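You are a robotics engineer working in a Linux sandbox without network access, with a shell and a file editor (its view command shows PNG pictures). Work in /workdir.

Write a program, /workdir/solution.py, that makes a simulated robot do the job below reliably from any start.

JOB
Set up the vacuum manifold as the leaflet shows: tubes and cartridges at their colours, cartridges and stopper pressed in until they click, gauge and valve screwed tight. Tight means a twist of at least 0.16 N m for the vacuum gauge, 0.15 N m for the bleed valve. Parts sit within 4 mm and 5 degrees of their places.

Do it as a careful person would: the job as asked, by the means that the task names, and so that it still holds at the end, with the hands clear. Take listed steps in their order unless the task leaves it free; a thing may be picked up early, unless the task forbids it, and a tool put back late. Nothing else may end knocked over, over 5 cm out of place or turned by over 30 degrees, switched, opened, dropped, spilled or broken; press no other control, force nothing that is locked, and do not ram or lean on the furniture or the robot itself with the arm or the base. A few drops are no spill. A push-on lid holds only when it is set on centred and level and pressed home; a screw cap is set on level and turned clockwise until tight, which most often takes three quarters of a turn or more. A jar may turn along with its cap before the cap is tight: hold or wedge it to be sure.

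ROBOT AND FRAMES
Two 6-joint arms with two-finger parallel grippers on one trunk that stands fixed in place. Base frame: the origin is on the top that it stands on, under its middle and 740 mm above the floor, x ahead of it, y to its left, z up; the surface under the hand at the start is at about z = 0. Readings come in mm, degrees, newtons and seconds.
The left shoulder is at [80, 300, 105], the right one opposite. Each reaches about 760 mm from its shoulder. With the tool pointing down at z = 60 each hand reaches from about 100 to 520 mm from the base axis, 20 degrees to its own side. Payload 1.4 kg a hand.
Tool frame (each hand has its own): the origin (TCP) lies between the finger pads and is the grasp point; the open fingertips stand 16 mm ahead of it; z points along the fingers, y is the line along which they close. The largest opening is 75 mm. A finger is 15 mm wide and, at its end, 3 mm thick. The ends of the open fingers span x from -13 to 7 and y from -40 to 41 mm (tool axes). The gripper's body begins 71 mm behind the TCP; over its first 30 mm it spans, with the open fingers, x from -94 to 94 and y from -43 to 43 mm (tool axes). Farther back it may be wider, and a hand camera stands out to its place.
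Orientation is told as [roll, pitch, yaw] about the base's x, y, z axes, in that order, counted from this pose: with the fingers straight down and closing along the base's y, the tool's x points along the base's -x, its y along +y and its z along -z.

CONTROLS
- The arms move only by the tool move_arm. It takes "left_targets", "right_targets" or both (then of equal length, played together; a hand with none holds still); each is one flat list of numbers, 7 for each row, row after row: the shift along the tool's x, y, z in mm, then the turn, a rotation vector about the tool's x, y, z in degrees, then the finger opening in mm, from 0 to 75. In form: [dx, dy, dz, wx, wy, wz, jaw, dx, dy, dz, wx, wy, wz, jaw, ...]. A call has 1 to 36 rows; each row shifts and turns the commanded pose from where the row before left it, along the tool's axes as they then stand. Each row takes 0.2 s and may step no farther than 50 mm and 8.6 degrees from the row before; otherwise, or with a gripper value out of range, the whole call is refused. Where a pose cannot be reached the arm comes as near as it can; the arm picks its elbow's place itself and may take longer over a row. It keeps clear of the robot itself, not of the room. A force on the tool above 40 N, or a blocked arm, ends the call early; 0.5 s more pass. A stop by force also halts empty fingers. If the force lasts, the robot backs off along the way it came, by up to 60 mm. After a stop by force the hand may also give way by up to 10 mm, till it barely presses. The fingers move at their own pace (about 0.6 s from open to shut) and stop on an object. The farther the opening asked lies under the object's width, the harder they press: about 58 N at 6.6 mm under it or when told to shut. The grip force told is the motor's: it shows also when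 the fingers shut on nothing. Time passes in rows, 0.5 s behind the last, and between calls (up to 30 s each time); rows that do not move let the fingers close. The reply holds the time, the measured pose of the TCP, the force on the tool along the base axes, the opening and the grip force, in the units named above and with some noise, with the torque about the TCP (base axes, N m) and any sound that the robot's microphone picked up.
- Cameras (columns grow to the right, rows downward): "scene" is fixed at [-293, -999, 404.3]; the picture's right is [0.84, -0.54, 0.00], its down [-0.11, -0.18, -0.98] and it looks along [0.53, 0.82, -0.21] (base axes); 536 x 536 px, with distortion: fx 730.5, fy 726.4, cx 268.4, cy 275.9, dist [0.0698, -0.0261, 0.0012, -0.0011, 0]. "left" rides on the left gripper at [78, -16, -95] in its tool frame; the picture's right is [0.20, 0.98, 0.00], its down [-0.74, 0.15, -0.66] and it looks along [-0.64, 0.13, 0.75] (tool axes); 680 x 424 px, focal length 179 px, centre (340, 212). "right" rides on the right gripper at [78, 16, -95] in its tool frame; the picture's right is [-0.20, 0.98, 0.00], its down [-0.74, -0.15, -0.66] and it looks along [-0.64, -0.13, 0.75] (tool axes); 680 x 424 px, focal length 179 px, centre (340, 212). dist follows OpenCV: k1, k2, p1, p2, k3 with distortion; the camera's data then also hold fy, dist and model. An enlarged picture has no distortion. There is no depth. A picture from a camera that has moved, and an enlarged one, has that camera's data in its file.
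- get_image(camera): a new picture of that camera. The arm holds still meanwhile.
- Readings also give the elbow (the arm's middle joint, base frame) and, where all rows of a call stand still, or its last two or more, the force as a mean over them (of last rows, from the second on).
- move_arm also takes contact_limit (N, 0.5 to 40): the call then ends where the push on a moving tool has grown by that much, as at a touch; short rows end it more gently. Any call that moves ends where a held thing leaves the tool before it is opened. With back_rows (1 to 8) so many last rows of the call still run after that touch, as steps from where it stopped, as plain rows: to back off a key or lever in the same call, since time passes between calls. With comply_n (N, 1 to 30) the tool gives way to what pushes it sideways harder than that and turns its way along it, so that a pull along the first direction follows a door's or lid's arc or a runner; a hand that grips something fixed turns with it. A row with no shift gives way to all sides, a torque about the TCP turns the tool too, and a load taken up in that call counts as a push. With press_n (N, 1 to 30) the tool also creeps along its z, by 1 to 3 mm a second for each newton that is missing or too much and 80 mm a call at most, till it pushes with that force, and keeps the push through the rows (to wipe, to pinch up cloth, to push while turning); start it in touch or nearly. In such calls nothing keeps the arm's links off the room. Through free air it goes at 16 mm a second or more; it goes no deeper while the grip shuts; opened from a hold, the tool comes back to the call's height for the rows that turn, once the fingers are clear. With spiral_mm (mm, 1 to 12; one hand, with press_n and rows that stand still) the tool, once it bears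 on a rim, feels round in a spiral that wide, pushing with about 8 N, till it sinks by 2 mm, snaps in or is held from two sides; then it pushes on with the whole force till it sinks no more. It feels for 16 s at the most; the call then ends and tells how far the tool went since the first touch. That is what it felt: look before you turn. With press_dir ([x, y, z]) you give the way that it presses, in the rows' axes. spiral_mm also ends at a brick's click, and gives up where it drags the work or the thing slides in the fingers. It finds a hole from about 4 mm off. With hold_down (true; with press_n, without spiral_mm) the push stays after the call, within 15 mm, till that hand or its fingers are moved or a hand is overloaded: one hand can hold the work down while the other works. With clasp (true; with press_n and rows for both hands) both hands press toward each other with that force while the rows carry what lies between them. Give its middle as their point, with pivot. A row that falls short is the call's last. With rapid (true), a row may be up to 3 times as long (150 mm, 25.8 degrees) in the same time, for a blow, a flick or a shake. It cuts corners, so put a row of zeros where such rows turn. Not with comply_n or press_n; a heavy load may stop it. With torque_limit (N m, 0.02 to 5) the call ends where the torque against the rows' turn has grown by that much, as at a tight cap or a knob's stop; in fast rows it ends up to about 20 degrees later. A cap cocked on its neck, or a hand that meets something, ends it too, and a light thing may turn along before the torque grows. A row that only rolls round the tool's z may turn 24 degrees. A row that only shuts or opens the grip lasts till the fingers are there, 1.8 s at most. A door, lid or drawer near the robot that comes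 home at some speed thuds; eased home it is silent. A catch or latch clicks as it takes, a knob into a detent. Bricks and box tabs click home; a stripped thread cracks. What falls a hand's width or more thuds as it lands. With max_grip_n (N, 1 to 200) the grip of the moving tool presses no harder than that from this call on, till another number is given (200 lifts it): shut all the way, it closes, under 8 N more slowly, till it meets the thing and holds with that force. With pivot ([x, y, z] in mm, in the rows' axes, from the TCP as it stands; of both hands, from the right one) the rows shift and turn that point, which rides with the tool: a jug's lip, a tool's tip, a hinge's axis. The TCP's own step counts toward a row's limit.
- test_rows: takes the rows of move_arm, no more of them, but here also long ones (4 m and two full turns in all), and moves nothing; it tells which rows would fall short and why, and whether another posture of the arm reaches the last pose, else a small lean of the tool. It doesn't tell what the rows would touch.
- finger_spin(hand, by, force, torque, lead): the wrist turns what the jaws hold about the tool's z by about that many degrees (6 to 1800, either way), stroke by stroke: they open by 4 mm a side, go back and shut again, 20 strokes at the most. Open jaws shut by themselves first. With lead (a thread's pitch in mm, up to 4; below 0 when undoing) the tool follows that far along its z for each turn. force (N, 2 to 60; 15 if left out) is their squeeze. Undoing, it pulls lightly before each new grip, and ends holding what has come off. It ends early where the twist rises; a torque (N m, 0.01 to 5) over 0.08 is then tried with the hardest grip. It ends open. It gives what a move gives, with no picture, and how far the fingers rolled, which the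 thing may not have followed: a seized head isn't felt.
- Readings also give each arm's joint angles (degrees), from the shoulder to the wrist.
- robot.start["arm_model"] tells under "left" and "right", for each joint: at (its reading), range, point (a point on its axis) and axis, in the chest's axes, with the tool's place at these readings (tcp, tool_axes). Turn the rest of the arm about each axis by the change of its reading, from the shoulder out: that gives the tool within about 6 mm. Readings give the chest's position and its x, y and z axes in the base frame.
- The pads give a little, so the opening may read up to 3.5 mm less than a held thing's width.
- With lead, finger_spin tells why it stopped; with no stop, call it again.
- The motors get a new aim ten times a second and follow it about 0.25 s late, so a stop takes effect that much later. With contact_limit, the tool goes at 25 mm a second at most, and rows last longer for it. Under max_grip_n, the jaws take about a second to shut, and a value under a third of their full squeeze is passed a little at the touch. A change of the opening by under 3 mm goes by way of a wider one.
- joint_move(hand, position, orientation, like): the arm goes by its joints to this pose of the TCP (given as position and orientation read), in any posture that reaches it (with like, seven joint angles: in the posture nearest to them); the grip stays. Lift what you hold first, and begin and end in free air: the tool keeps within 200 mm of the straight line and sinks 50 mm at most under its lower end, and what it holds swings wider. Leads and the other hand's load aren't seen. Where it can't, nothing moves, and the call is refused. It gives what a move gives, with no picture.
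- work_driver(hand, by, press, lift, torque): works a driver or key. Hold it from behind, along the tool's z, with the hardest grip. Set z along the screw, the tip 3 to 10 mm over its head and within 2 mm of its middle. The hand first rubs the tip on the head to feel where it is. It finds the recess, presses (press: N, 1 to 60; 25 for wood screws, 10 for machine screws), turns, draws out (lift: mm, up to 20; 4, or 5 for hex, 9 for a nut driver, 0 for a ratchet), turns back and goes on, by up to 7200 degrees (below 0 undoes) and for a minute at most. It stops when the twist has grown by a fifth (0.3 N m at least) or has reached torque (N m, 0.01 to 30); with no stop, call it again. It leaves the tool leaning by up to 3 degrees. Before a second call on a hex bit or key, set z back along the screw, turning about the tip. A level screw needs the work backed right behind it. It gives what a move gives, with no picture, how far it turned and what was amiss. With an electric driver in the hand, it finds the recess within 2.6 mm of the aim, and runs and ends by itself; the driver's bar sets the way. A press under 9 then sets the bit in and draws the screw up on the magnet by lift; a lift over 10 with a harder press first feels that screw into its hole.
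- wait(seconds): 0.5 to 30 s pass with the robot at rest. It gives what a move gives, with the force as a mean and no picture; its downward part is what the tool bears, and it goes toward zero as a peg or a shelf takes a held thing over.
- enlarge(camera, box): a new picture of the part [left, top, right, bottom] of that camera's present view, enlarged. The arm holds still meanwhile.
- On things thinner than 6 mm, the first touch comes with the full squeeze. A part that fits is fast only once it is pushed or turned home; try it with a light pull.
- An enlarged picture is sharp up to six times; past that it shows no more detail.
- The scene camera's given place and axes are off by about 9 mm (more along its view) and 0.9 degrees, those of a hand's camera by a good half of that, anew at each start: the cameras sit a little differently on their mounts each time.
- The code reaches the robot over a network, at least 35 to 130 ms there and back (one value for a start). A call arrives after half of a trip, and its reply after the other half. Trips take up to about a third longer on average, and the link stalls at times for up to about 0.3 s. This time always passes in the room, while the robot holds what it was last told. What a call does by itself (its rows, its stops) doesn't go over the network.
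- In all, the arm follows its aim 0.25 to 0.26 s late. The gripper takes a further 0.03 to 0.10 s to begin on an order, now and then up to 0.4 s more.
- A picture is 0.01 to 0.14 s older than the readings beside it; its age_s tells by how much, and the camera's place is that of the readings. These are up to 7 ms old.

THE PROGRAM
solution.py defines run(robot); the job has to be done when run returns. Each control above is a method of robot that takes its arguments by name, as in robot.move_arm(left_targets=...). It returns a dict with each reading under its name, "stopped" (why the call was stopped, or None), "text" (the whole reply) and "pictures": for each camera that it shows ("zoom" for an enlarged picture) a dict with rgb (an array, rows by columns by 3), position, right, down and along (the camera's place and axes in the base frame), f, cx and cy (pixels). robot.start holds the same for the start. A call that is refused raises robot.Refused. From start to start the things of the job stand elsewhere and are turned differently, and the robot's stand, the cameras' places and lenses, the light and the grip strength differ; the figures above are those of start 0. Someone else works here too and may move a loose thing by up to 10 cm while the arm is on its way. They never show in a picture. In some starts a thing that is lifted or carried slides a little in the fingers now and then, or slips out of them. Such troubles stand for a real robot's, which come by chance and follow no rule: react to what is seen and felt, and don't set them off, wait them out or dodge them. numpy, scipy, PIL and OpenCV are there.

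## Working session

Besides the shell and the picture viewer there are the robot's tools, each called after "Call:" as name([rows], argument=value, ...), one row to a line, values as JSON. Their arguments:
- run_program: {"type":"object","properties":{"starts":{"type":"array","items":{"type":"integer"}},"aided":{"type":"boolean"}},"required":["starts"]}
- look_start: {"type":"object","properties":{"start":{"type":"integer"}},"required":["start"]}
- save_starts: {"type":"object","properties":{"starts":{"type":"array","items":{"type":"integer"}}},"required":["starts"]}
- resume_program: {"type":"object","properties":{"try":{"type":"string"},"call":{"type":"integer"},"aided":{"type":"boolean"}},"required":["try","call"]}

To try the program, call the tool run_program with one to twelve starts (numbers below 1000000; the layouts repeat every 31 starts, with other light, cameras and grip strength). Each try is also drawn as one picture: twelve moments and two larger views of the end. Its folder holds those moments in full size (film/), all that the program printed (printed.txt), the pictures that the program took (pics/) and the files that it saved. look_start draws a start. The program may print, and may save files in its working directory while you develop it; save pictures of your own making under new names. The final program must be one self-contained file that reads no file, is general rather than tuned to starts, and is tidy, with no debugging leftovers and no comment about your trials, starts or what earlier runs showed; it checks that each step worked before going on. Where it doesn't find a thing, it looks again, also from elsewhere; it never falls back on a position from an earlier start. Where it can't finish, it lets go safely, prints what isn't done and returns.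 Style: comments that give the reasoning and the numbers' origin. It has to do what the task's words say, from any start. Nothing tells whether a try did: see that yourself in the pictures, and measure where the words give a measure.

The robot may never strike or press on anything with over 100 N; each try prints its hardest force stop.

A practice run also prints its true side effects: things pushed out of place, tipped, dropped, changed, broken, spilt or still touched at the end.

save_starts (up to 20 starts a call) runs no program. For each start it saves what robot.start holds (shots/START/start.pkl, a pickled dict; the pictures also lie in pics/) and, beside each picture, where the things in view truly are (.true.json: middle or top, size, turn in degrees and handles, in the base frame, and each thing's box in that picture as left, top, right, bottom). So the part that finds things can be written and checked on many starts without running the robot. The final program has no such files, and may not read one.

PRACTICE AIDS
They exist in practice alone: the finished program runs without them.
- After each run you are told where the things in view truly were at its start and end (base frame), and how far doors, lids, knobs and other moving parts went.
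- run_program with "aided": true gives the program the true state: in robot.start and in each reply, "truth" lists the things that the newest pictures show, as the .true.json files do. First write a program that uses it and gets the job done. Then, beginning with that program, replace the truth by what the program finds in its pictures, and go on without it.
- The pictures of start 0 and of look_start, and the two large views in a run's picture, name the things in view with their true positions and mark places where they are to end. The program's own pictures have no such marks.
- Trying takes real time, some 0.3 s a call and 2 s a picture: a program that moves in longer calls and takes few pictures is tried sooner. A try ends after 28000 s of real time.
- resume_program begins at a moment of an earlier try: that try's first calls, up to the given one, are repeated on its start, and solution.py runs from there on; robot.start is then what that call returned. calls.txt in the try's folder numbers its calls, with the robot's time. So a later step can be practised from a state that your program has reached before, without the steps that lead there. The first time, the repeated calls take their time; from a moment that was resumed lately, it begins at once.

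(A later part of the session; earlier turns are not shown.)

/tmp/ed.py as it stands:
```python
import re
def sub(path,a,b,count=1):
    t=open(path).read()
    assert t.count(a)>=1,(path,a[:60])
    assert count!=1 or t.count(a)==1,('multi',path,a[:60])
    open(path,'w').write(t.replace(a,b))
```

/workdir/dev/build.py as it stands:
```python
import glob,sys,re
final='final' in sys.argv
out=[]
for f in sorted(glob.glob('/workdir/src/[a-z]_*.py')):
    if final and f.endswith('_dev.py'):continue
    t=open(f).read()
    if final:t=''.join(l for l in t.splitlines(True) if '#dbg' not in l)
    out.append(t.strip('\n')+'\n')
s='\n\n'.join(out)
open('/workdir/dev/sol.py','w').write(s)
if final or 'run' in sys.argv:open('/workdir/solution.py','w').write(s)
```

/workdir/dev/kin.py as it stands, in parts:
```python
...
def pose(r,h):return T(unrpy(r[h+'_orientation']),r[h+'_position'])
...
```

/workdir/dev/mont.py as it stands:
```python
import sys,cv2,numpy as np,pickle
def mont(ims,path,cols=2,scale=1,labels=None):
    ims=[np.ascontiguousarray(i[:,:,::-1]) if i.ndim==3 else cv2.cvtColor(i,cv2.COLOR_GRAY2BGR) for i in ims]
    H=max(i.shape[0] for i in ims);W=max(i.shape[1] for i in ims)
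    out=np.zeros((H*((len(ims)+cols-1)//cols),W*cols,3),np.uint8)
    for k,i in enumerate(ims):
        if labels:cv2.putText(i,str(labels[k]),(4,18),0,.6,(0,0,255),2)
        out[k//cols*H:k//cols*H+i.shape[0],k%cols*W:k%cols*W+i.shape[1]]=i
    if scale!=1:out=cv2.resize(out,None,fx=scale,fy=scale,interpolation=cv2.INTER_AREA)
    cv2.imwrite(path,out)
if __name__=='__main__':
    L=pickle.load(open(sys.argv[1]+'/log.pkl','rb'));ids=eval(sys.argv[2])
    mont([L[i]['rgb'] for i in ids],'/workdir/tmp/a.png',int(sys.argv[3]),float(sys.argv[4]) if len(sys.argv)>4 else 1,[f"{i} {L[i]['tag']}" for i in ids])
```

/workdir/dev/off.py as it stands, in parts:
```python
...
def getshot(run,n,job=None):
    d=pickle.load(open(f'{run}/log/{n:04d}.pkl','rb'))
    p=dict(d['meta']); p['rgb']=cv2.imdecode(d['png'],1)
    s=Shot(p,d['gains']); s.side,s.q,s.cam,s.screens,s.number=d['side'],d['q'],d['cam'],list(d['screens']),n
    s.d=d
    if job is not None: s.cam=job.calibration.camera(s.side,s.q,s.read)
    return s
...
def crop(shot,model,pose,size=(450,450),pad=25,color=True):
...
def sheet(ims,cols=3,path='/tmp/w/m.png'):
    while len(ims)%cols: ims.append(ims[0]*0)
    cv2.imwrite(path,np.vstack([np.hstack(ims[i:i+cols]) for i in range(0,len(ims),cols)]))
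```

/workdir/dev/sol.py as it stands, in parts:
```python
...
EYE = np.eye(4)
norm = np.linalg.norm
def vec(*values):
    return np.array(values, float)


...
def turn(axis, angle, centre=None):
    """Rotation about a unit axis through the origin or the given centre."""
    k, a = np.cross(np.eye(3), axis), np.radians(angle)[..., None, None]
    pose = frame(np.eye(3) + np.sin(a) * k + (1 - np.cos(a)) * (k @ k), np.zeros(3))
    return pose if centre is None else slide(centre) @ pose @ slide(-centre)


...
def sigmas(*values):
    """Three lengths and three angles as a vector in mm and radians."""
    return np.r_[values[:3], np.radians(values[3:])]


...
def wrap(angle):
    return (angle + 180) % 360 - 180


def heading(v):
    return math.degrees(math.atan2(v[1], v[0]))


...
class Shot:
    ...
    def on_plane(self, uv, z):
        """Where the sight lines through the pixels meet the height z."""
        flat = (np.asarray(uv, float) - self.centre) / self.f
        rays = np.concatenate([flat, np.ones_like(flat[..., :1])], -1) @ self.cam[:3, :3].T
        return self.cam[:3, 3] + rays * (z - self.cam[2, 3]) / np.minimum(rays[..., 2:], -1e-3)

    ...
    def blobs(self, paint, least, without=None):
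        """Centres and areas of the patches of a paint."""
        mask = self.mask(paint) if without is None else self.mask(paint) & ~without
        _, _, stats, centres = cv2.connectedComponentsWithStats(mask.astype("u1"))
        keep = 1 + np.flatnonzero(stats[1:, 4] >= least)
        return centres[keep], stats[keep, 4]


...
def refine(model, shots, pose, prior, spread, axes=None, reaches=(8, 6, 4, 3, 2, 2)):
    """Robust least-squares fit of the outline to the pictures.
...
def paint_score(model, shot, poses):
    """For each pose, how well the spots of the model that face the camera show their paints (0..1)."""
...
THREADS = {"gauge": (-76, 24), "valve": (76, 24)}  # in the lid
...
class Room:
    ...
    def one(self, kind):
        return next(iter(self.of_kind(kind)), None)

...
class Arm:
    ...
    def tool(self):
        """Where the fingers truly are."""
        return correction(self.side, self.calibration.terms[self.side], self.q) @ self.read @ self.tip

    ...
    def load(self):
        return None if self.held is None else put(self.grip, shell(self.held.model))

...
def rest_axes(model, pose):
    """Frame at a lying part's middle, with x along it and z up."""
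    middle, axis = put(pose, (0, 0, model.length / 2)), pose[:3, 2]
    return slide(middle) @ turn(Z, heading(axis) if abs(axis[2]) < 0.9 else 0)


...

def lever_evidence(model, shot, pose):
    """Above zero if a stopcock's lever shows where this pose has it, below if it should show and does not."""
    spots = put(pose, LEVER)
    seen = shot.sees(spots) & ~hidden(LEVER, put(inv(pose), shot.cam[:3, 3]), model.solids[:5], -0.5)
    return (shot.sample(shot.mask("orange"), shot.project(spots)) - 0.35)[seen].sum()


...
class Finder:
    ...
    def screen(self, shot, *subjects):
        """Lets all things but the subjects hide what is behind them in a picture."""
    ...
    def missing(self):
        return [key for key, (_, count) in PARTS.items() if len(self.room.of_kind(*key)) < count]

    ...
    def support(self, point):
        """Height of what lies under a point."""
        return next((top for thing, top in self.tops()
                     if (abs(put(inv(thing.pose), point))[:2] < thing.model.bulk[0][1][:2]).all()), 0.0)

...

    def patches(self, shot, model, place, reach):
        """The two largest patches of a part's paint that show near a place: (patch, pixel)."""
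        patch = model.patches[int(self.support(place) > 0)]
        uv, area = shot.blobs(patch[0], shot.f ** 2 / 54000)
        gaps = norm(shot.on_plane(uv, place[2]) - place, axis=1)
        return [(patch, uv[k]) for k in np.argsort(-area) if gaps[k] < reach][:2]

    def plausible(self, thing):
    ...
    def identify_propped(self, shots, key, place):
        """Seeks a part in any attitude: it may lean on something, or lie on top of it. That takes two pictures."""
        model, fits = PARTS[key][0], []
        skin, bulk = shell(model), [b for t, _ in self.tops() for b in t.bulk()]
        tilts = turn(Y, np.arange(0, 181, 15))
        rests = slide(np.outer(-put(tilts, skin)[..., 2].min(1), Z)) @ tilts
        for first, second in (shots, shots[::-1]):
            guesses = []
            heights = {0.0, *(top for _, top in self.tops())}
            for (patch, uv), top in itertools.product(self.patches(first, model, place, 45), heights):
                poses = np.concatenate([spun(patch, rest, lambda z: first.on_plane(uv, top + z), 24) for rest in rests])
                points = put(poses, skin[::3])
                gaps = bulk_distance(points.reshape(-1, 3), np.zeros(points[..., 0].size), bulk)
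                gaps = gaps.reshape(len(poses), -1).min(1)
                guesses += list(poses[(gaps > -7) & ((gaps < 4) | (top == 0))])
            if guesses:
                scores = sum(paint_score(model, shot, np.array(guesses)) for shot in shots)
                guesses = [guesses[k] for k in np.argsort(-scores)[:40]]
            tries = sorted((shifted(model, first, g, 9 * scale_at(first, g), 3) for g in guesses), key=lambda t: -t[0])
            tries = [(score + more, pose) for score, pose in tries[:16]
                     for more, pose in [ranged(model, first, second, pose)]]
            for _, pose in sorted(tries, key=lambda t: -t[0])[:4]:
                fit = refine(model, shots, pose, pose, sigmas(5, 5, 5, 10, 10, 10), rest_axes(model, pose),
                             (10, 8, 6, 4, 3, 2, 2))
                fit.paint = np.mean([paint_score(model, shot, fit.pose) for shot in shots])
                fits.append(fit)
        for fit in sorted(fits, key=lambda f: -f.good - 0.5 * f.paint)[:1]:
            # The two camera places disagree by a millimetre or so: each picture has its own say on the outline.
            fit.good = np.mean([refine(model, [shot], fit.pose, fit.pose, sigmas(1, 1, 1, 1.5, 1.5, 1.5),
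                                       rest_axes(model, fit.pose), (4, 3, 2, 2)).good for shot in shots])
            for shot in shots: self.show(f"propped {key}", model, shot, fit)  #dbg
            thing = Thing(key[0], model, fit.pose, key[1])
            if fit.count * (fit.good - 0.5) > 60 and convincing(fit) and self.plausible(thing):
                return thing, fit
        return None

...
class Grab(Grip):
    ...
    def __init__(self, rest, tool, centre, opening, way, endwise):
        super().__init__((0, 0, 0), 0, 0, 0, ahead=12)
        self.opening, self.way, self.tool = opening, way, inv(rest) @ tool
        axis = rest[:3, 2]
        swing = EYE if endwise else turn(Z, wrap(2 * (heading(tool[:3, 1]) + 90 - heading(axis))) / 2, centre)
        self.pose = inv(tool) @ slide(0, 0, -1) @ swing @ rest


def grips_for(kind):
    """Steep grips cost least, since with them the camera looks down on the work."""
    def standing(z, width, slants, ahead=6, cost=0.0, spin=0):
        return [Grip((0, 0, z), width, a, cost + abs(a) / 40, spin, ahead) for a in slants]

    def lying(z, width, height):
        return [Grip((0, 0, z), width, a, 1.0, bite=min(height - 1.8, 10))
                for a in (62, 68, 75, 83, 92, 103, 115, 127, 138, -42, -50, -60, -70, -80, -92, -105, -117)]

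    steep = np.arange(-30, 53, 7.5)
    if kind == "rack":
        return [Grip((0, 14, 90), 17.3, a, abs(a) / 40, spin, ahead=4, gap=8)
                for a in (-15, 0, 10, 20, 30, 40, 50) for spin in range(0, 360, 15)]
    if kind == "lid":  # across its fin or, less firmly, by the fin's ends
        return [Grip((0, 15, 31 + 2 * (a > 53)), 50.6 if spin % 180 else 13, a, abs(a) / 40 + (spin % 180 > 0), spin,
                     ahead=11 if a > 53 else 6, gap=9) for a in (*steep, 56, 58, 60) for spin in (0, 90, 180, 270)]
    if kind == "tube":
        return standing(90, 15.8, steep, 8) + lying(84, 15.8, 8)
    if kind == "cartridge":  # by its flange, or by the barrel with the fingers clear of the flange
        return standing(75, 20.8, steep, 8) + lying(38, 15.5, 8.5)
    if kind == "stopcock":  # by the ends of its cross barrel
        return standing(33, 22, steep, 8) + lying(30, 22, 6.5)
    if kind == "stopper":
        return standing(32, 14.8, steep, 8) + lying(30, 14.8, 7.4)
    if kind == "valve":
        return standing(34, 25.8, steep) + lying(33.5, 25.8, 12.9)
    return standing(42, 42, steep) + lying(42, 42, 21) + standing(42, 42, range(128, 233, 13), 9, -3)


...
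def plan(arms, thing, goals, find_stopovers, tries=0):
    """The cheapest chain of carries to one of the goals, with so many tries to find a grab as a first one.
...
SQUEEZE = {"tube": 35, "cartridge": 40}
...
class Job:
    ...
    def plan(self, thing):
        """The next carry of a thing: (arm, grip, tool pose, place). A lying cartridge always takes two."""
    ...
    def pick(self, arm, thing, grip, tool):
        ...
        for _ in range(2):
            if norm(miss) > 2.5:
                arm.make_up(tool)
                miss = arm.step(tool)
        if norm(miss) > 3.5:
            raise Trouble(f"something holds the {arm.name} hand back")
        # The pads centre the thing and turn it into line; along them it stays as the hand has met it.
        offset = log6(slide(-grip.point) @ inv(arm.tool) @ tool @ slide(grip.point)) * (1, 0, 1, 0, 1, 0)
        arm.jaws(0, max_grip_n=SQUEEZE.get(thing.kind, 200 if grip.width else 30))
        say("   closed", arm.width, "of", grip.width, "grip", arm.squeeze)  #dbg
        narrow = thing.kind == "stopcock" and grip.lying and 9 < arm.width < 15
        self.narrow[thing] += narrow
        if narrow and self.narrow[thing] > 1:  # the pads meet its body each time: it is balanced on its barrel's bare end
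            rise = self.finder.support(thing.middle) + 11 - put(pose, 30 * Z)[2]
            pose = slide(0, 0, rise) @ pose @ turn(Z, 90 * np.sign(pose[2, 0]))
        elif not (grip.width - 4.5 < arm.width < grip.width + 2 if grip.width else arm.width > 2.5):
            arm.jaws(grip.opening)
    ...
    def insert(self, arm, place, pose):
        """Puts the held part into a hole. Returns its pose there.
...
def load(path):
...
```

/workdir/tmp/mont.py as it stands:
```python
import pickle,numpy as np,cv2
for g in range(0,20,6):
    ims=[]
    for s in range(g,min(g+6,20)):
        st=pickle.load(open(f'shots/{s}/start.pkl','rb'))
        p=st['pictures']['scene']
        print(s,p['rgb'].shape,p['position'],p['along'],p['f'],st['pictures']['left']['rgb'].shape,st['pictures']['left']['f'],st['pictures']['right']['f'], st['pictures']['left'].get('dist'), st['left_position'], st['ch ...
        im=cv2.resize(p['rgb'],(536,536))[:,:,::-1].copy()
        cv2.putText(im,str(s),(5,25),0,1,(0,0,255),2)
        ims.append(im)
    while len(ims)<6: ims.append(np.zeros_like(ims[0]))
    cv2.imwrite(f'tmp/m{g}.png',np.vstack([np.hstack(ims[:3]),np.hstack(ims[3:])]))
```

View /tmp/w/m.png

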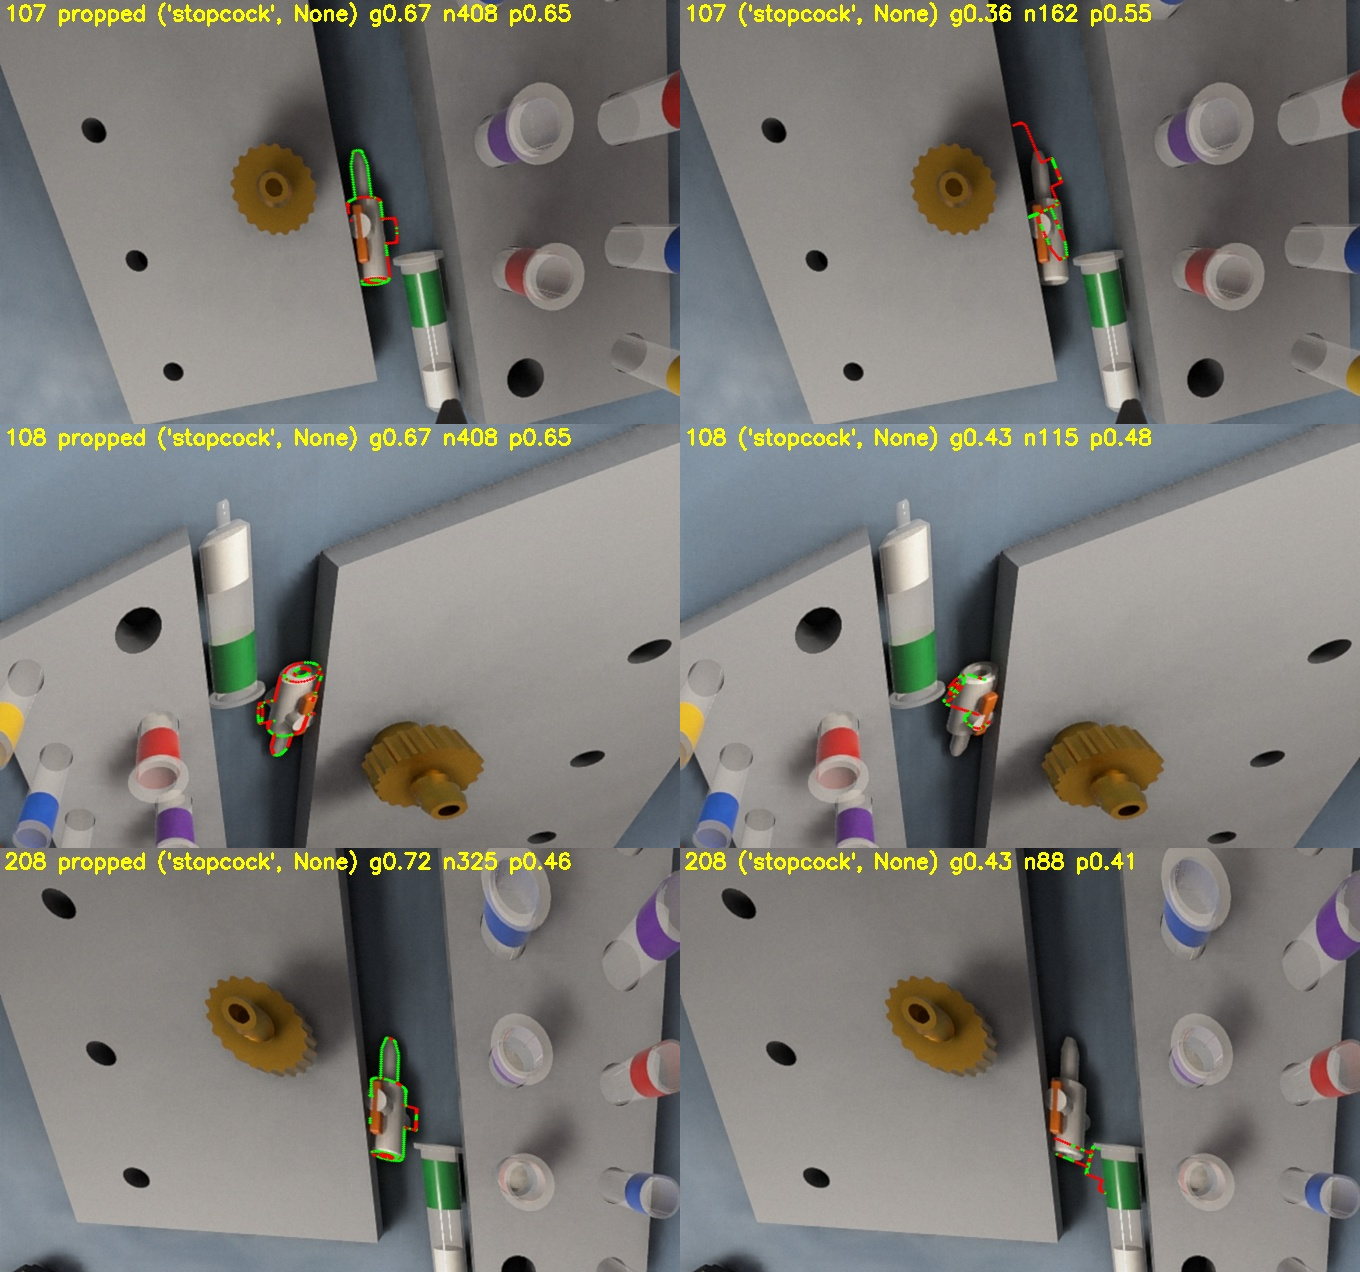

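```bash
cd /workdir; grep -H "plan gauge" runs/0{28,46}_*/say.txt | cut -c1-130 | head -60; grep -H "slipped\|slid in" runs/0{28,46}_*/say.txt | cut -c1-130
```

```text
runs/028_start10/say.txt:[448] plan gauge 0.6 hops 1 left slant 30.0 w 42 51.0 first 0.4
runs/028_start11/say.txt:[453] plan gauge 19.8 hops 3 left slant 0 w 0 28.0 first 8.9
runs/028_start11/say.txt:[466] plan gauge 19.1 hops 3 left slant 0 w 0 44.0 first 8.1
runs/028_start11/say.txt:[473] plan gauge 19.7 hops 3 left slant 0 w 0 28.0 first 8.8
runs/028_start11/say.txt:[489] plan gauge 16.7 hops 3 left slant 0 w 0 40.0 first 5.7
runs/028_start11/say.txt:[563] plan gauge 0.9 hops 1 left slant 37.5 w 42 51.0 first 0.5
runs/028_start11/say.txt:[600] plan gauge 0.8 hops 1 left slant 30.0 w 42 51.0 first 0.4
runs/028_start14/say.txt:[431] plan gauge 15.6 hops 3 right slant 75 w 42 51.0 first 4.5
runs/028_start14/say.txt:[431] plan gauge 14.4 hops 3 left slant 0 w 0 52.0 first 3.8
runs/028_start14/say.txt:[448] plan gauge 4.6 hops 2 left slant -42 w 42 51.0 first 0.5
runs/028_start14/say.txt:[475] plan gauge 0.6 hops 1 left slant 22.5 w 42 51.0 first 0.3
runs/028_start15/say.txt:[464] plan gauge 0.8 hops 1 left slant 30.0 w 42 51.0 first 0.4
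runs/028_start15/say.txt:[636] plan gauge 2.9 hops 1 left slant 45.0 w 42 51.0 first 0.6
runs/028_start15/say.txt:[664] plan gauge 0.8 hops 1 left slant 30.0 w 42 51.0 first 0.4
runs/028_start15/say.txt:[677] plan gauge 0.8 hops 1 left slant 30.0 w 42 51.0 first 0.4
runs/028_start15/say.txt:[690] plan gauge 0.9 hops 1 left slant 30.0 w 42 51.0 first 0.4
runs/028_start15/say.txt:[703] plan gauge 0.8 hops 1 left slant 30.0 w 42 51.0 first 0.4
runs/028_start15/say.txt:[716] plan gauge 0.8 hops 1 left slant 30.0 w 42 51.0 first 0.4
runs/028_start15/say.txt:[729] plan gauge 0.8 hops 1 left slant 30.0 w 42 51.0 first 0.4
runs/028_start15/say.txt:[742] plan gauge 0.8 hops 1 left slant 30.0 w 42 51.0 first 0.4
runs/028_start16/say.txt:[397] plan gauge 0.8 hops 1 left slant 30.0 w 42 51.0 first 0.4
runs/028_start16/say.txt:[434] plan gauge 0.8 hops 1 left slant 30.0 w 42 51.0 first 0.4
runs/028_start16/say.txt:[447] plan gauge 0.8 hops 1 left slant 30.0 w 42 51.0 first 0.4
runs/028_start16/say.txt:[460] plan gauge 0.8 hops 1 left slant 30.0 w 42 51.0 first 0.4
runs/028_start16/say.txt:[473] plan gauge 0.8 hops 1 left slant 30.0 w 42 51.0 first 0.4
runs/028_start16/say.txt:[486] plan gauge 0.8 hops 1 left slant 30.0 w 42 51.0 first 0.4
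runs/028_start16/say.txt:[499] plan gauge 0.8 hops 1 left slant 30.0 w 42 51.0 first 0.4
runs/028_start16/say.txt:[512] plan gauge 0.8 hops 1 left slant 30.0 w 42 51.0 first 0.4
runs/028_start16/say.txt:[525] plan gauge 0.8 hops 1 left slant 30.0 w 42 51.0 first 0.4
runs/028_start18/say.txt:[350] plan gauge 0.6 hops 1 left slant 22.5 w 42 51.0 first 0.3
runs/028_start4/say.txt:[376] plan gauge 0.6 hops 1 left slant 30.0 w 42 51.0 first 0.4
runs/028_start4/say.txt:[403] plan gauge 0.6 hops 1 left slant 30.0 w 42 51.0 first 0.4
runs/028_start4/say.txt:[416] plan gauge 0.6 hops 1 left slant 30.0 w 42 51.0 first 0.4
runs/028_start4/say.txt:[429] plan gauge 0.6 hops 1 left slant 30.0 w 42 51.0 first 0.4
runs/028_start4/say.txt:[442] plan gauge 0.6 hops 1 left slant 30.0 w 42 51.0 first 0.4
runs/028_start4/say.txt:[455] plan gauge 0.6 hops 1 left slant 30.0 w 42 51.0 first 0.4
runs/028_start4/say.txt:[468] plan gauge 0.6 hops 1 left slant 30.0 w 42 51.0 first 0.4
runs/028_start4/say.txt:[481] plan gauge 0.6 hops 1 left slant 30.0 w 42 51.0 first 0.4
runs/028_start4/say.txt:[494] plan gauge 0.6 hops 1 left slant 30.0 w 42 51.0 first 0.4
runs/028_start6/say.txt:[368] plan gauge 0.6 hops 1 left slant 30.0 w 42 51.0 first 0.4
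runs/028_start6/say.txt:[395] plan gauge 0.6 hops 1 left slant 30.0 w 42 51.0 first 0.4
runs/028_start6/say.txt:[408] plan gauge 0.6 hops 1 left slant 30.0 w 42 51.0 first 0.4
runs/028_start6/say.txt:[421] plan gauge 0.6 hops 1 left slant 30.0 w 42 51.0 first 0.4
runs/028_start6/say.txt:[434] plan gauge 0.6 hops 1 left slant 30.0 w 42 51.0 first 0.4
runs/028_start6/say.txt:[447] plan gauge 0.6 hops 1 left slant 30.0 w 42 51.0 first 0.4
runs/028_start6/say.txt:[460] plan gauge 0.6 hops 1 left slant 30.0 w 42 51.0 first 0.4
runs/028_start6/say.txt:[473] plan gauge 0.6 hops 1 left slant 30.0 w 42 51.0 first 0.4
runs/028_start6/say.txt:[486] plan gauge 0.6 hops 1 left slant 30.0 w 42 51.0 first 0.4
runs/028_start7/say.txt:[516] plan gauge 0.8 hops 1 right slant 30.0 w 42 51.0 first 0.4
runs/028_start7/say.txt:[542] plan gauge 0.8 hops 1 right slant 30.0 w 42 51.0 first 0.4
runs/028_start7/say.txt:[556] plan gauge 0.8 hops 1 right slant 30.0 w 42 51.0 first 0.4
runs/028_start7/say.txt:[569] plan gauge 0.8 hops 1 right slant 30.0 w 42 51.0 first 0.4
runs/028_start7/say.txt:[582] plan gauge 0.8 hops 1 right slant 30.0 w 42 51.0 first 0.4
runs/028_start7/say.txt:[595] plan gauge 0.8 hops 1 right slant 30.0 w 42 51.0 first 0.4
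runs/028_start7/say.txt:[608] plan gauge 0.8 hops 1 right slant 30.0 w 42 51.0 first 0.4
runs/028_start7/say.txt:[621] plan gauge 0.8 hops 1 right slant 30.0 w 42 51.0 first 0.4
runs/028_start7/say.txt:[634] plan gauge 0.8 hops 1 right slant 30.0 w 42 51.0 first 0.4
runs/046_start22/say.txt:[477] plan gauge 0.8 hops 1 left slant 30.0 w 42 51.0 first 0.4
runs/046_start23/say.txt:[411] plan gauge 0.6 hops 1 left slant 30.0 w 42 51.0 first 0.4
runs/046_start24/say.txt:[621] plan gauge 13.8 hops 3 left slant 0 w 0 26.0 first 3.0
runs/028_start11/say.txt:[597] TROUBLE the gauge slipped out of the fingers
runs/028_start15/say.txt:[661] TROUBLE the gauge slipped out of the fingers
runs/028_start16/say.txt:[431] TROUBLE the gauge slipped out of the fingers
runs/028_start4/say.txt:[400] TROUBLE the gauge slipped out of the fingers
runs/028_start6/say.txt:[392] TROUBLE the gauge slipped out of the fingers
runs/028_start7/say.txt:[539] TROUBLE the gauge slipped out of the fingers
runs/046_start26/say.txt:[366] TROUBLE the lid slipped out of the fingers
runs/046_start26/say.txt:[460] TROUBLE the gauge slipped out of the fingers
runs/046_start45/say.txt:[546] TROUBLE the stopcock slipped out of the fingers
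runs/046_start58/say.txt:[1426] TROUBLE the stopcock slipped out of the fingers
runs/046_start59/say.txt:[487] TROUBLE the lid slipped out of the fingers
```

```bash
cd /workdir; cat dev/ed.py; cat > /tmp/w/e1.py <<'E'
import sys; sys.path.insert(0,'/workdir/dev')
from ed import *
sub('h_plan','''        axis = rest[:3, 2]
        swing = EYE if endwise else turn(Z, wrap(2 * (heading(tool[:3, 1]) + 90 - heading(axis))) / 2, centre)
''','''        swing = EYE if endwise else turn(Z, wrap(2 * (heading(tool[:3, 1]) - heading(rest[:3, 1]))) / 2, centre)
''')
sub('h_plan','''    return standing(42, 42, steep) + lying(42, 42, 21) + standing(42, 42, range(128, 233, 13), 9, -3)
''','''    # The gauge, by its case. If it stands on its dial, the hand clears the table both before and after laying it
    # on its side only with the fingers at its nut, 39 to 43 or 58 degrees from the stem.
    return standing(42, 42, steep) + lying(42, 42, 21) + standing(17, 15, (137, 141, 238), 9, -3)
''')
sub('j_job','''max_grip_n=SQUEEZE.get(thing.kind, 200 if grip.width else 30))''','''max_grip_n=SQUEEZE.get(thing.kind, 200 if grip.width or thing.kind in THREADS else 30))''')
sub('g_find','''            for _, pose in sorted(tries, key=lambda t: -t[0])[:4]:
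                fit = refine(model, shots, pose, pose, sigmas(5, 5, 5, 10, 10, 10), rest_axes(model, pose),
                             (10, 8, 6, 4, 3, 2, 2))
                fit.paint = np.mean([paint_score(model, shot, fit.pose) for shot in shots])
                fits.append(fit)
        for fit in sorted(fits, key=lambda f: -f.good - 0.5 * f.paint)[:1]:
''','''            fits += [fit_freely(model, shots, pose) for _, pose in sorted(tries, key=lambda t: -t[0])[:4]]
        for fit in sorted(fits, key=lambda f: -f.good - 0.5 * f.paint)[:1]:
            if key[0] == "stopcock" and fit.good > 0.4:  # its cross barrel may point any way round its axis
                fit = max((fit_freely(model, shots, fit.pose @ turn(Z, roll)) for roll in range(0, 360, 30)),
                          key=lambda f: f.good + 0.5 * f.paint)
''')
sub('g_find','''def lever_evidence(model, shot, pose):''','''def fit_freely(model, shots, pose):
    """Fit of a slim part in any attitude near the pose, with the share of its paints that show."""
    fit = refine(model, shots, pose, pose, sigmas(5, 5, 5, 10, 10, 10), rest_axes(model, pose), (10, 8, 6, 4, 3, 2, 2))
    fit.paint = np.mean([paint_score(model, shot, fit.pose) for shot in shots])
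    return fit


def lever_evidence(model, shot, pose):''')
E
python3 /tmp/w/e1.py; python3 dev/build.py; cat > /tmp/w/s.py <<'E'
import sys; sys.path.insert(0,'/workdir/dev')
from off import *
import time
run='/workdir/runs/046_start52'
job=load(run+'/found.pkl')[0]
F=job.finder
job.room.things=[t for t in job.room.things if not(t.kind=='stopcock' and norm(t.middle-(336,-230,8))<30)]
print(F.missing())
ims=[]
def show(name,model,shot,fit):
    print('   ',name,shot.number,round(fit.good,2),fit.count,round(float(fit.paint),2),fit.pose[:3,3].round(1),'y',fit.pose[:3,1].round(2),'z',fit.pose[:3,2].round(2)); ims.append(crop(shot,model,fit.pose,(330,330),60))
F.show=show
for a,b in ((107,108),(208,209),(291,292),(373,374),(90,91)):
    t=time.time()
    shots=[getshot(run,a),getshot(run,b)]
    print(a,b,F.identify_propped(shots,('stopcock',None),vec(336,-233,10)) is not None,round(time.time()-t,1))
sheet(ims,4)
E
python3 /tmp/w/s.py
```

```text
def sub(path,a,b,count=1):
    if '/' not in path: path=f'/workdir/src/{path}.py'
    t=open(path).read()
    assert t.count(a)>=1,(path,a[:60])
    assert count!=1 or t.count(a)==1,('multi',path,a[:60])
    open(path,'w').write(t.replace(a,b))
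def between(path,a,b,new):
    path=f'/workdir/src/{path}.py'; s=open(path).read()
    i=s.index(a); j=s.index(b,i) if b else len(s)
    open(path,'w').write(s[:i]+new+s[j:])
[('stopcock', None)]
    propped ('stopcock', None) 107 0.42 437 0.57 [ 349.4 -243.1   64.1] y [ 0.4 -0.9  0.1] z [-0.4 -0.3 -0.9]
    propped ('stopcock', None) 108 0.42 437 0.57 [ 349.4 -243.1   64.1] y [ 0.4 -0.9  0.1] z [-0.4 -0.3 -0.9]
107 108 False 0.9
    propped ('stopcock', None) 208 0.38 425 0.46 [ 360.3 -249.5    9.6] y [ 0.1 -1.   0.1] z [-0.5  0.   0.9]
    propped ('stopcock', None) 209 0.38 425 0.46 [ 360.3 -249.5    9.6] y [ 0.1 -1.   0.1] z [-0.5  0.   0.9]
208 209 False 0.9
    propped ('stopcock', None) 291 0.45 444 0.58 [ 340.1 -222.5   -4.7] y [ 1.  -0.2 -0.1] z [-0.1 -0.6  0.8]
    propped ('stopcock', None) 292 0.45 444 0.58 [ 340.1 -222.5   -4.7] y [ 1.  -0.2 -0.1] z [-0.1 -0.6  0.8]
291 292 False 1.2
    propped ('stopcock', None) 373 0.34 441 0.5 [ 337.2 -222.7    8.1] y [1.  0.1 0.1] z [-0.  -0.6  0.8]
    propped ('stopcock', None) 374 0.34 441 0.5 [ 337.2 -222.7    8.1] y [1.  0.1 0.1] z [-0.  -0.6  0.8]
373 374 False 0.9
    propped ('stopcock', None) 90 0.75 472 0.67 [ 338.5 -207.6    4.3] y [ 0.3 -0.3 -0.9] z [-0.1 -1.   0.3]
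    propped ('stopcock', None) 91 0.75 472 0.67 [ 338.5 -207.6    4.3] y [ 0.3 -0.3 -0.9] z [-0.1 -1.   0.3]
90 91 True 1.2
```

View /tmp/w/m.png

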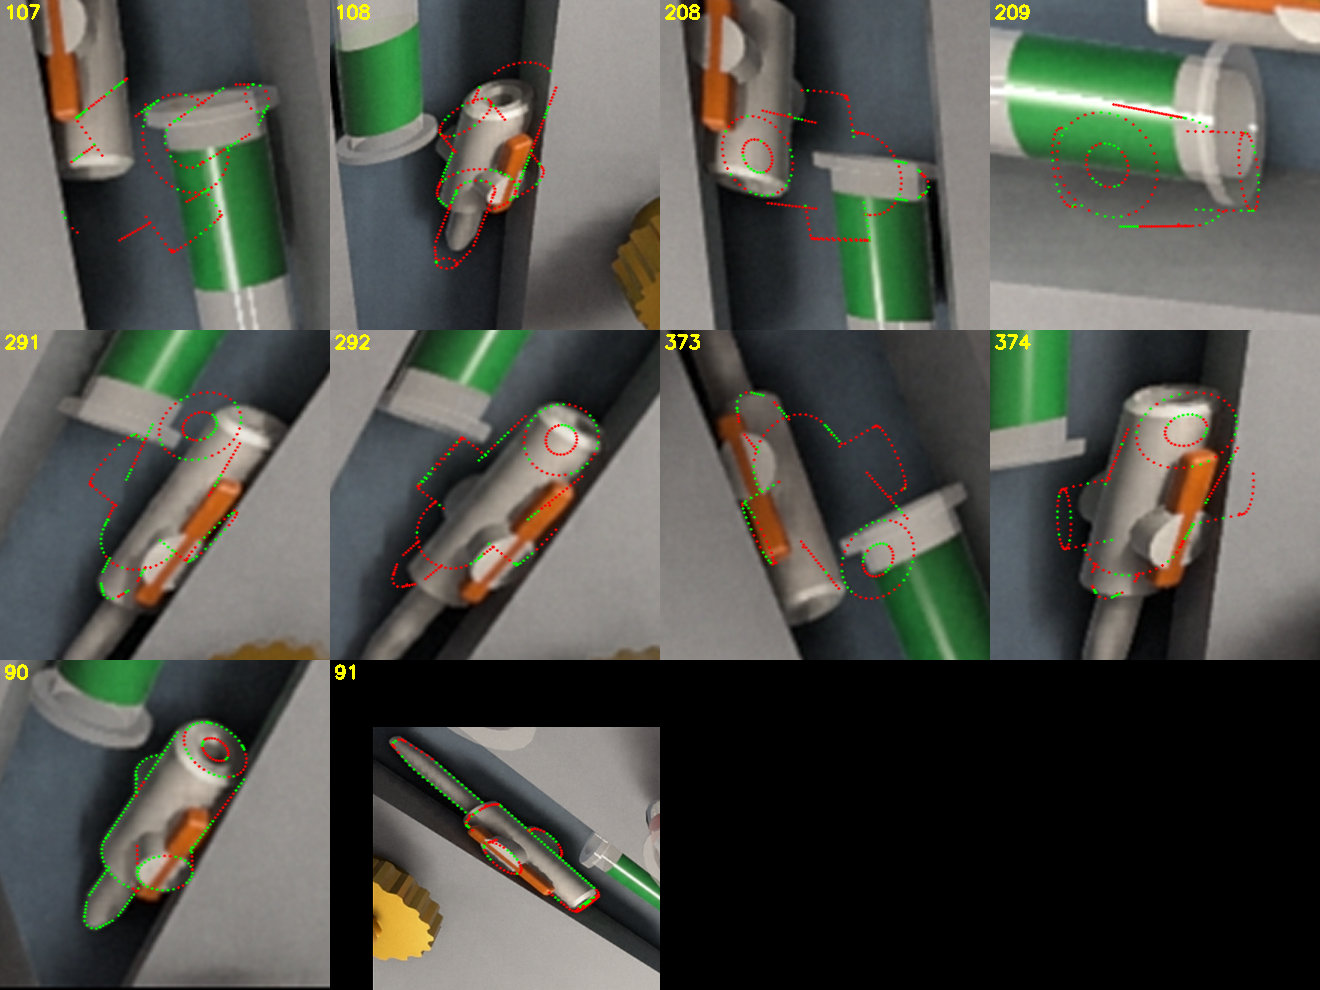

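```bash
cd /workdir; cat > /tmp/w/e2.py <<'E'
import sys; sys.path.insert(0,'/workdir/dev')
from ed import *
sub('g_find','''    def patches(self, shot, model, place, reach):
        """The two largest patches of a part's paint that show near a place: (patch, pixel)."""
        patch = model.patches[int(self.support(place) > 0)]
        uv, area = shot.blobs(patch[0], shot.f ** 2 / 54000)
        gaps = norm(shot.on_plane(uv, place[2]) - place, axis=1)
        return [(patch, uv[k]) for k in np.argsort(-area) if gaps[k] < reach][:2]
''','''    def patches(self, shot, model, place, reach, cramped=False):
        """The two largest patches of a part's paint that show near a place: (patch, pixel).

        Beside a pale fixture, the patch that serves on its top is of use too.
        """
        found, raised = [], self.support(place) > 0
        for patch in {p[0]: p for p in model.patches[int(raised):1 + int(raised or cramped)]}.values():
            uv, area = shot.blobs(patch[0], shot.f ** 2 / 54000)
            gaps = norm(shot.on_plane(uv, place[2]) - place, axis=1)
            found += [(patch, uv[k]) for k in np.argsort(-area) if gaps[k] < reach][:2]
        return found
''')
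sub('g_find','''        tilts = turn(Y, np.arange(0, 181, 15))
''','''        rolls = turn(Z, np.arange(0, 360, 90 if key[0] == "stopcock" else 360))
        tilts = (turn(Y, np.arange(0, 181, 15))[:, None] @ rolls).reshape(-1, 4, 4)
''')
sub('g_find','''self.patches(first, model, place, 45), heights)''','''self.patches(first, model, place, 45, True), heights)''')
E
python3 /tmp/w/e2.py; python3 dev/build.py; sed -i 's/^print(F.missing())/print(F.missing(), F.support(vec(336,-233,10)))/' /tmp/w/s.py; python3 /tmp/w/s.py; grep -n "propped" runs/046_start{58,59,45,22,24}/say.txt | grep -v " g0.[0-5]" | cut -c1-140
```

```text
[('stopcock', None)] 0.0
    propped ('stopcock', None) 107 0.73 482 0.64 [ 337.8 -206.2    3.3] y [ 0.4 -0.3 -0.9] z [-0.1 -0.9  0.3]
    propped ('stopcock', None) 108 0.73 482 0.64 [ 337.8 -206.2    3.3] y [ 0.4 -0.3 -0.9] z [-0.1 -0.9  0.3]
107 108 True 2.9
    propped ('stopcock', None) 208 0.4 426 0.62 [ 331.6 -229.3   40.9] y [ 0.1 -0.9  0.5] z [ 0.  -0.5 -0.9]
    propped ('stopcock', None) 209 0.4 426 0.62 [ 331.6 -229.3   40.9] y [ 0.1 -0.9  0.5] z [ 0.  -0.5 -0.9]
208 209 False 3.3
    propped ('stopcock', None) 291 0.75 489 0.62 [ 336.7 -206.7    3. ] y [ 0.3 -0.3 -0.9] z [-0.1 -0.9  0.3]
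    propped ('stopcock', None) 292 0.75 489 0.62 [ 336.7 -206.7    3. ] y [ 0.3 -0.3 -0.9] z [-0.1 -0.9  0.3]
291 292 True 3.3
    propped ('stopcock', None) 373 0.38 454 0.62 [ 331.5 -221.1   45.3] y [ 0.1 -0.8  0.6] z [ 0.  -0.6 -0.8]
    propped ('stopcock', None) 374 0.38 454 0.62 [ 331.5 -221.1   45.3] y [ 0.1 -0.8  0.6] z [ 0.  -0.6 -0.8]
373 374 False 3.2
    propped ('stopcock', None) 90 0.78 472 0.67 [ 338.6 -207.4    4.4] y [ 0.3 -0.3 -0.9] z [-0.1 -1.   0.3]
    propped ('stopcock', None) 91 0.78 472 0.67 [ 338.6 -207.4    4.4] y [ 0.3 -0.3 -0.9] z [-0.1 -1.   0.3]
90 91 True 3.3
runs/046_start58/say.txt:1417:[1837]   fit 855 propped ('stopper', None) g0.70 n94 p0.97 [165.1  -8.9  -5.8]
runs/046_start58/say.txt:1418:[1837]   fit 856 propped ('stopper', None) g0.70 n94 p0.97 [165.1  -8.9  -5.8]
runs/046_start59/say.txt:151:[223]   fit 119 propped ('tube', 'red') g0.85 n520 p0.97 [271.1 196.5  33. ]
runs/046_start59/say.txt:152:[223]   fit 120 propped ('tube', 'red') g0.85 n520 p0.97 [271.1 196.5  33. ]
runs/046_start45/say.txt:538:[551]   fit 183 propped ('stopcock', None) g0.77 n486 p0.90 [321.8 323.1   7.3]
runs/046_start45/say.txt:539:[551]   fit 184 propped ('stopcock', None) g0.77 n486 p0.90 [321.8 323.1   7.3]
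runs/046_start22/say.txt:54:[122]   fit 92 propped ('stopcock', None) g0.85 n477 p0.98 [190.9 144.2   6.8]
runs/046_start22/say.txt:55:[122]   fit 93 propped ('stopcock', None) g0.85 n477 p0.98 [190.9 144.2   6.8]
runs/046_start22/say.txt:122:[261]   fit 186 propped ('stopcock', None) g0.70 n468 p0.61 [243.7 203.2  10. ]
runs/046_start22/say.txt:123:[261]   fit 187 propped ('stopcock', None) g0.70 n468 p0.61 [243.7 203.2  10. ]
```

View /tmp/w/m.png

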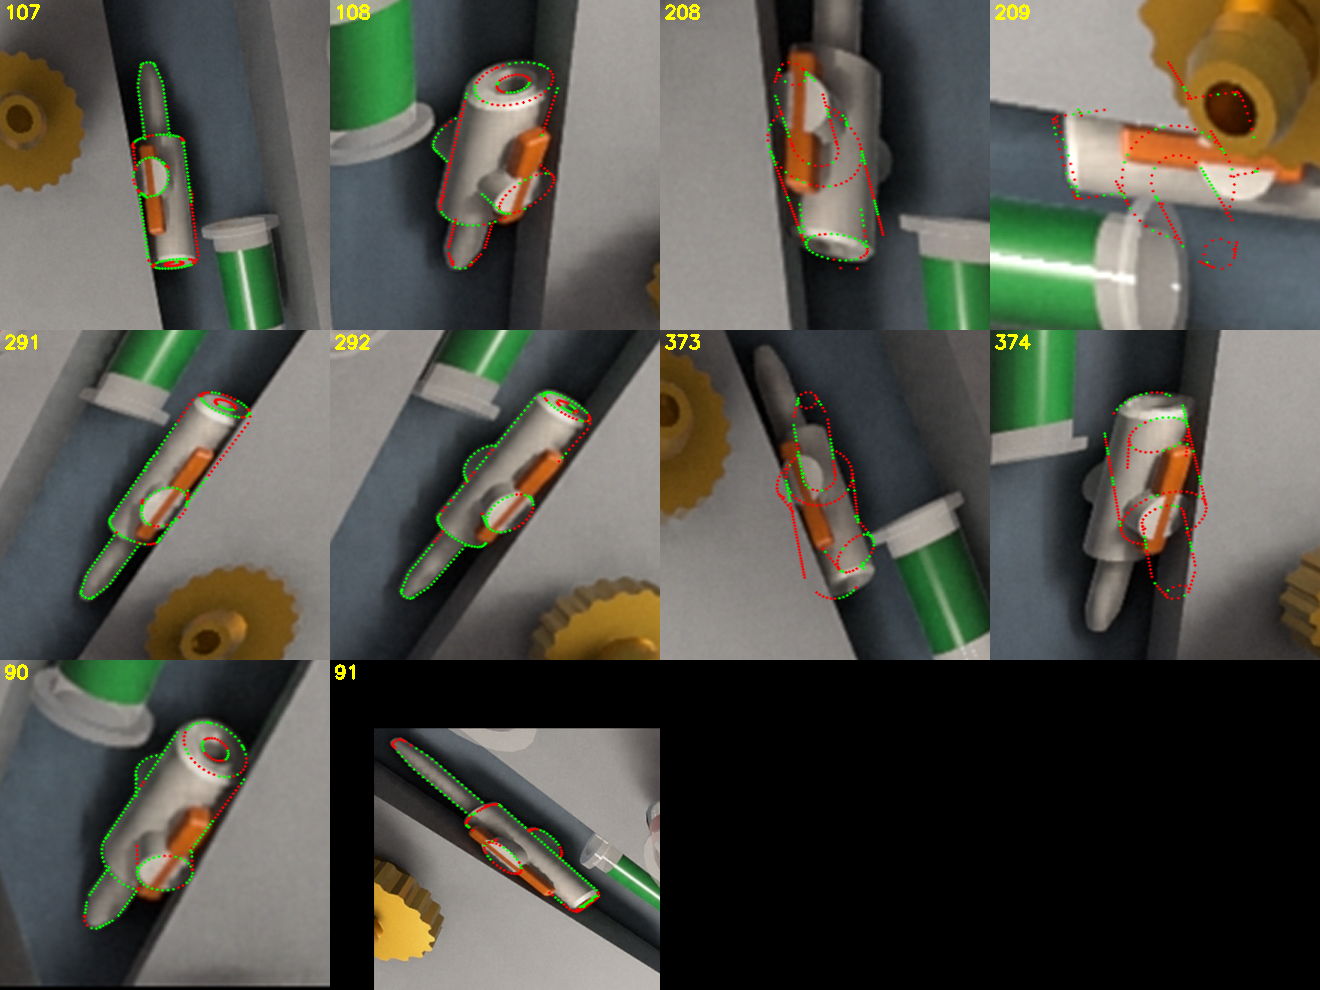

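```bash
cd /workdir; sed -i 's/shots=\[getshot(run,a),getshot(run,b)\]/shots=[F.screen(getshot(run,a)),F.screen(getshot(run,b))]/' /tmp/w/s.py; python3 /tmp/w/s.py | awk 'NR==1 || NR%3!=0'; cat > /tmp/w/s2.py <<'E'
import sys; sys.path.insert(0,'/workdir/dev')
from off import *
import time,re
for name,cases in (('046_start45',[((183,184),(322,323,10))]),('046_start22',[((92,93),(191,160,10)),((186,187),(243,190,10))])):
    run='/workdir/runs/'+name
    for (a,b),place in cases:
        job=load(run+'/found.pkl')[0]; F=job.finder
        job.room.things=[t for t in job.room.things if not(t.kind=='stopcock' and norm(t.middle-place)<50)]
        F.show=lambda name,model,shot,fit: print('   ',name,shot.number,round(fit.good,2),fit.count,round(float(fit.paint),2),fit.pose[:3,3].round(1),'y',fit.pose[:3,1].round(2),'z',fit.pose[:3,2].round(2))
        shots=[F.screen(getshot(run,a)),F.screen(getshot(run,b))]
        print(name,a,b,F.identify_propped(shots,('stopcock',None),vec(*place)) is not None)
E
python3 /tmp/w/s2.py
```

```text
[('stopcock', None)] 0.0
    propped ('stopcock', None) 107 0.76 455 0.68 [ 337.5 -206.1    3. ] y [ 0.4 -0.3 -0.9] z [-0.1 -1.   0.3]
107 108 True 17.6
    propped ('stopcock', None) 208 0.81 311 0.64 [ 337.1 -206.9    3. ] y [ 0.6 -0.3 -0.8] z [-0.1 -0.9  0.3]
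208 209 True 22.0
    propped ('stopcock', None) 291 0.82 409 0.67 [ 336.4 -206.6    3.1] y [ 0.3 -0.3 -0.9] z [-0.1 -1.   0.3]
291 292 True 22.9
    propped ('stopcock', None) 373 0.41 374 0.62 [ 331.5 -221.2   44.9] y [ 0.1 -0.8  0.6] z [ 0.  -0.6 -0.8]
373 374 False 17.9
    propped ('stopcock', None) 90 0.47 310 0.27 [ 327.6 -272.5   19.1] y [ 0.9 -0.   0.3] z [ 0.1  1.  -0.2]
90 91 False 15.6
    propped ('stopcock', None) 183 0.8 486 0.84 [322.2 322.8   7.4] y [1.  0.1 0.2] z [ 0.1 -1.   0. ]
    propped ('stopcock', None) 184 0.8 486 0.84 [322.2 322.8   7.4] y [1.  0.1 0.2] z [ 0.1 -1.   0. ]
046_start45 183 184 True
    propped ('stopcock', None) 92 0.88 477 0.98 [191.3 144.1   7.2] y [-0.8  0.6  0.2] z [ 0.6  0.8 -0. ]
    propped ('stopcock', None) 93 0.88 477 0.98 [191.3 144.1   7.2] y [-0.8  0.6  0.2] z [ 0.6  0.8 -0. ]
046_start22 92 93 True
    propped ('stopcock', None) 186 0.91 471 0.96 [190.6 144.9   6.2] y [-0.8  0.6  0.2] z [ 0.6  0.8 -0. ]
    propped ('stopcock', None) 187 0.91 471 0.96 [190.6 144.9   6.2] y [-0.8  0.6  0.2] z [ 0.6  0.8 -0. ]
046_start22 186 187 True
```

```bash
cd /workdir; cat > /tmp/w/g4.py <<'E'
import sys; sys.path.insert(0,'/workdir/dev')
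from off import *
import time,glob
sol.say=lambda *a: print('   ',*a)
for path in ['046_start26/c449','046_start26/c567']+[p[14:-4] for p in sorted(glob.glob('/workdir/runs/046_start24/c6*.pkl'))[:1]]:
    job=load(f'/workdir/runs/{path}.pkl')[0]
    g=job.room.one('gauge'); g.tried=[]; print(path,g.pose[:3,3].round(1),g.pose[2,2].round(2))
    for k in range(2):
        t=time.time()
        try:
            arm,grip,tool,place=job.plan(g); print(arm.name,grip.slant,grip.width,grip.opening,place.pose[:3,3].round(),'tool z',tool[:3,2].round(2),round(time.time()-t,1))
        except Trouble as e: print(e)
E
python3 /tmp/w/g4.py; sed -n '/plan gauge/,+60p' runs/046_start24/say.txt | cut -c1-150 | grep -v "step" | head -50
```

```text
046_start26/c449 [ 62.5 -46.3  52.3] -1.0
    plan gauge 19.0 hops 3 left slant 141 w 15 24.0 first 4.7
    plan gauge 15.1 hops 3 left slant 0 w 0 24.0 first 3.2
left 0 0 24.0 [188. 361.  21.] tool z [-0.7 -0.6 -0.5] 11.3
    plan gauge 15.9 hops 3 left slant 141 w 15 24.0 first 4.7
    plan gauge 13.8 hops 3 left slant 0 w 0 26.0 first 3.1
left 0 0 26.0 [174. 362.  21.] tool z [-0.7 -0.6 -0.4] 8.6
046_start26/c567 [125.7 -12.8  51.8] -1.0
    plan gauge 15.9 hops 3 right slant 238 w 15 24.0 first 1.6
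    plan gauge 13.8 hops 3 left slant 0 w 0 26.0 first 3.0
left 0 0 26.0 [176. 372.  21.] tool z [-0.1 -0.8 -0.6] 8.2
    plan gauge 16.7 hops 3 left slant 238 w 15 24.0 first 1.5
    plan gauge 15.1 hops 3 left slant 0 w 0 24.0 first 3.0
left 0 0 24.0 [196. 103.  21.] tool z [-0.4 -0.8 -0.4] 9.4
046_start24/c621 [ 368.7 -209.2   52.1] -1.0
    plan gauge 14.4 hops 3 right slant 141 w 15 24.0 first 0.4
    plan gauge 13.8 hops 3 left slant 0 w 0 26.0 first 3.0
left 0 0 26.0 [288. 281.  21.] tool z [ 0.5 -0.7 -0.5] 14.5
    plan gauge 14.4 hops 3 right slant 141 w 15 24.0 first 0.4
    plan gauge 13.8 hops 3 left slant 0 w 0 26.0 first 3.0
left 0 0 26.0 [224. 180.  21.] tool z [ 0.6 -0.5 -0.6] 13.0
[621] plan gauge 13.8 hops 3 left slant 0 w 0 26.0 first 3.0
[624]   fit 323 gauge g0.85 n308 p0.56 [ 369.7 -209.6   49.9]
[624]    moved by [ 1.  -0.4 -2.1] tilt 0.5
[630]    closed 14.9 of 0 grip 31.0
[641]   fit 324 gauge g0.65 n311 p0.67 [287.6 283.2  21. ]
[641]    moved by [-0.3  2.9 -1.1] tilt 0.7
[641]    left gauge [-0.5  2.5 -0. ]
[641] CHECKPOINT c641
[641] plan gauge 4.8 hops 2 right slant -42 w 42 51.0 first 0.5
[645]   fit 325 gauge g0.99 n173 p0.67 [287.3 283.9  21. ]
[645]    moved by [-0.3  0.6 -0. ] tilt 0.5
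[651]    closed 40.3 of 42 grip 59.8
[653]   fit 326 held gauge g0.97 n141 p0.00 [284.6 282.8  26.3]
[653]    grip changed [ 0.7 -0.1  0.8] [0.1 0.  0.2] t 0.0 tip [ 0.3  0.  -1.1] 
[655]   fit 327 held gauge g0.98 n137 p0.00 [ 266.9 -212.4   38.2]
[655]    grip changed [-0.  0. -0.] [0.1 0.4 0.2] t 0.0 tip [ 0.3 -0.   0. ] 
[656]   fit 328 block g1.00 n199 p0.00 [ 248.8 -259.1   -0. ]
[656]    residual 4.6
[659]   fit 329 held gauge g0.98 n137 p0.00 [ 265.  -213.6   32.3]
[659]    grip changed [0.1 0.1 0.1] [0.  0.2 0.1] t 0.0 tip [ 0.2 -0.2  0. ] 
[659]   fit 329 aim block g1.00 n31 p0.00 [ 248.8 -259.7    0.4]
[659]    aim changed [-0.6  1.1 -0.2]
[667]   fit 330 block g1.00 n253 p0.00 [ 249.2 -259.2    0.3]
[667]    residual 4.8
[668]   fit 331 gauge g0.93 n212 p0.92 [ 266.  -211.4   14.5]
[668]    moved by [ 0.3 -0.1  0.1] tilt 0.2
[668]    left gauge [0.2 0.1 0.1]
[668] CHECKPOINT c668
[668] plan gauge 0.8 hops 1 left slant 30.0 w 42 51.0 first 0.4
[671]   fit 332 block g0.95 n391 p0.00 [ 249.5 -260.3   -0.1]
[671]    residual 2.1
[672]   fit 333 gauge g0.96 n280 p0.88 [ 265.9 -211.6   14.5]
[672]    moved by [-0.1 -0.3  0.1] tilt 0.7
```

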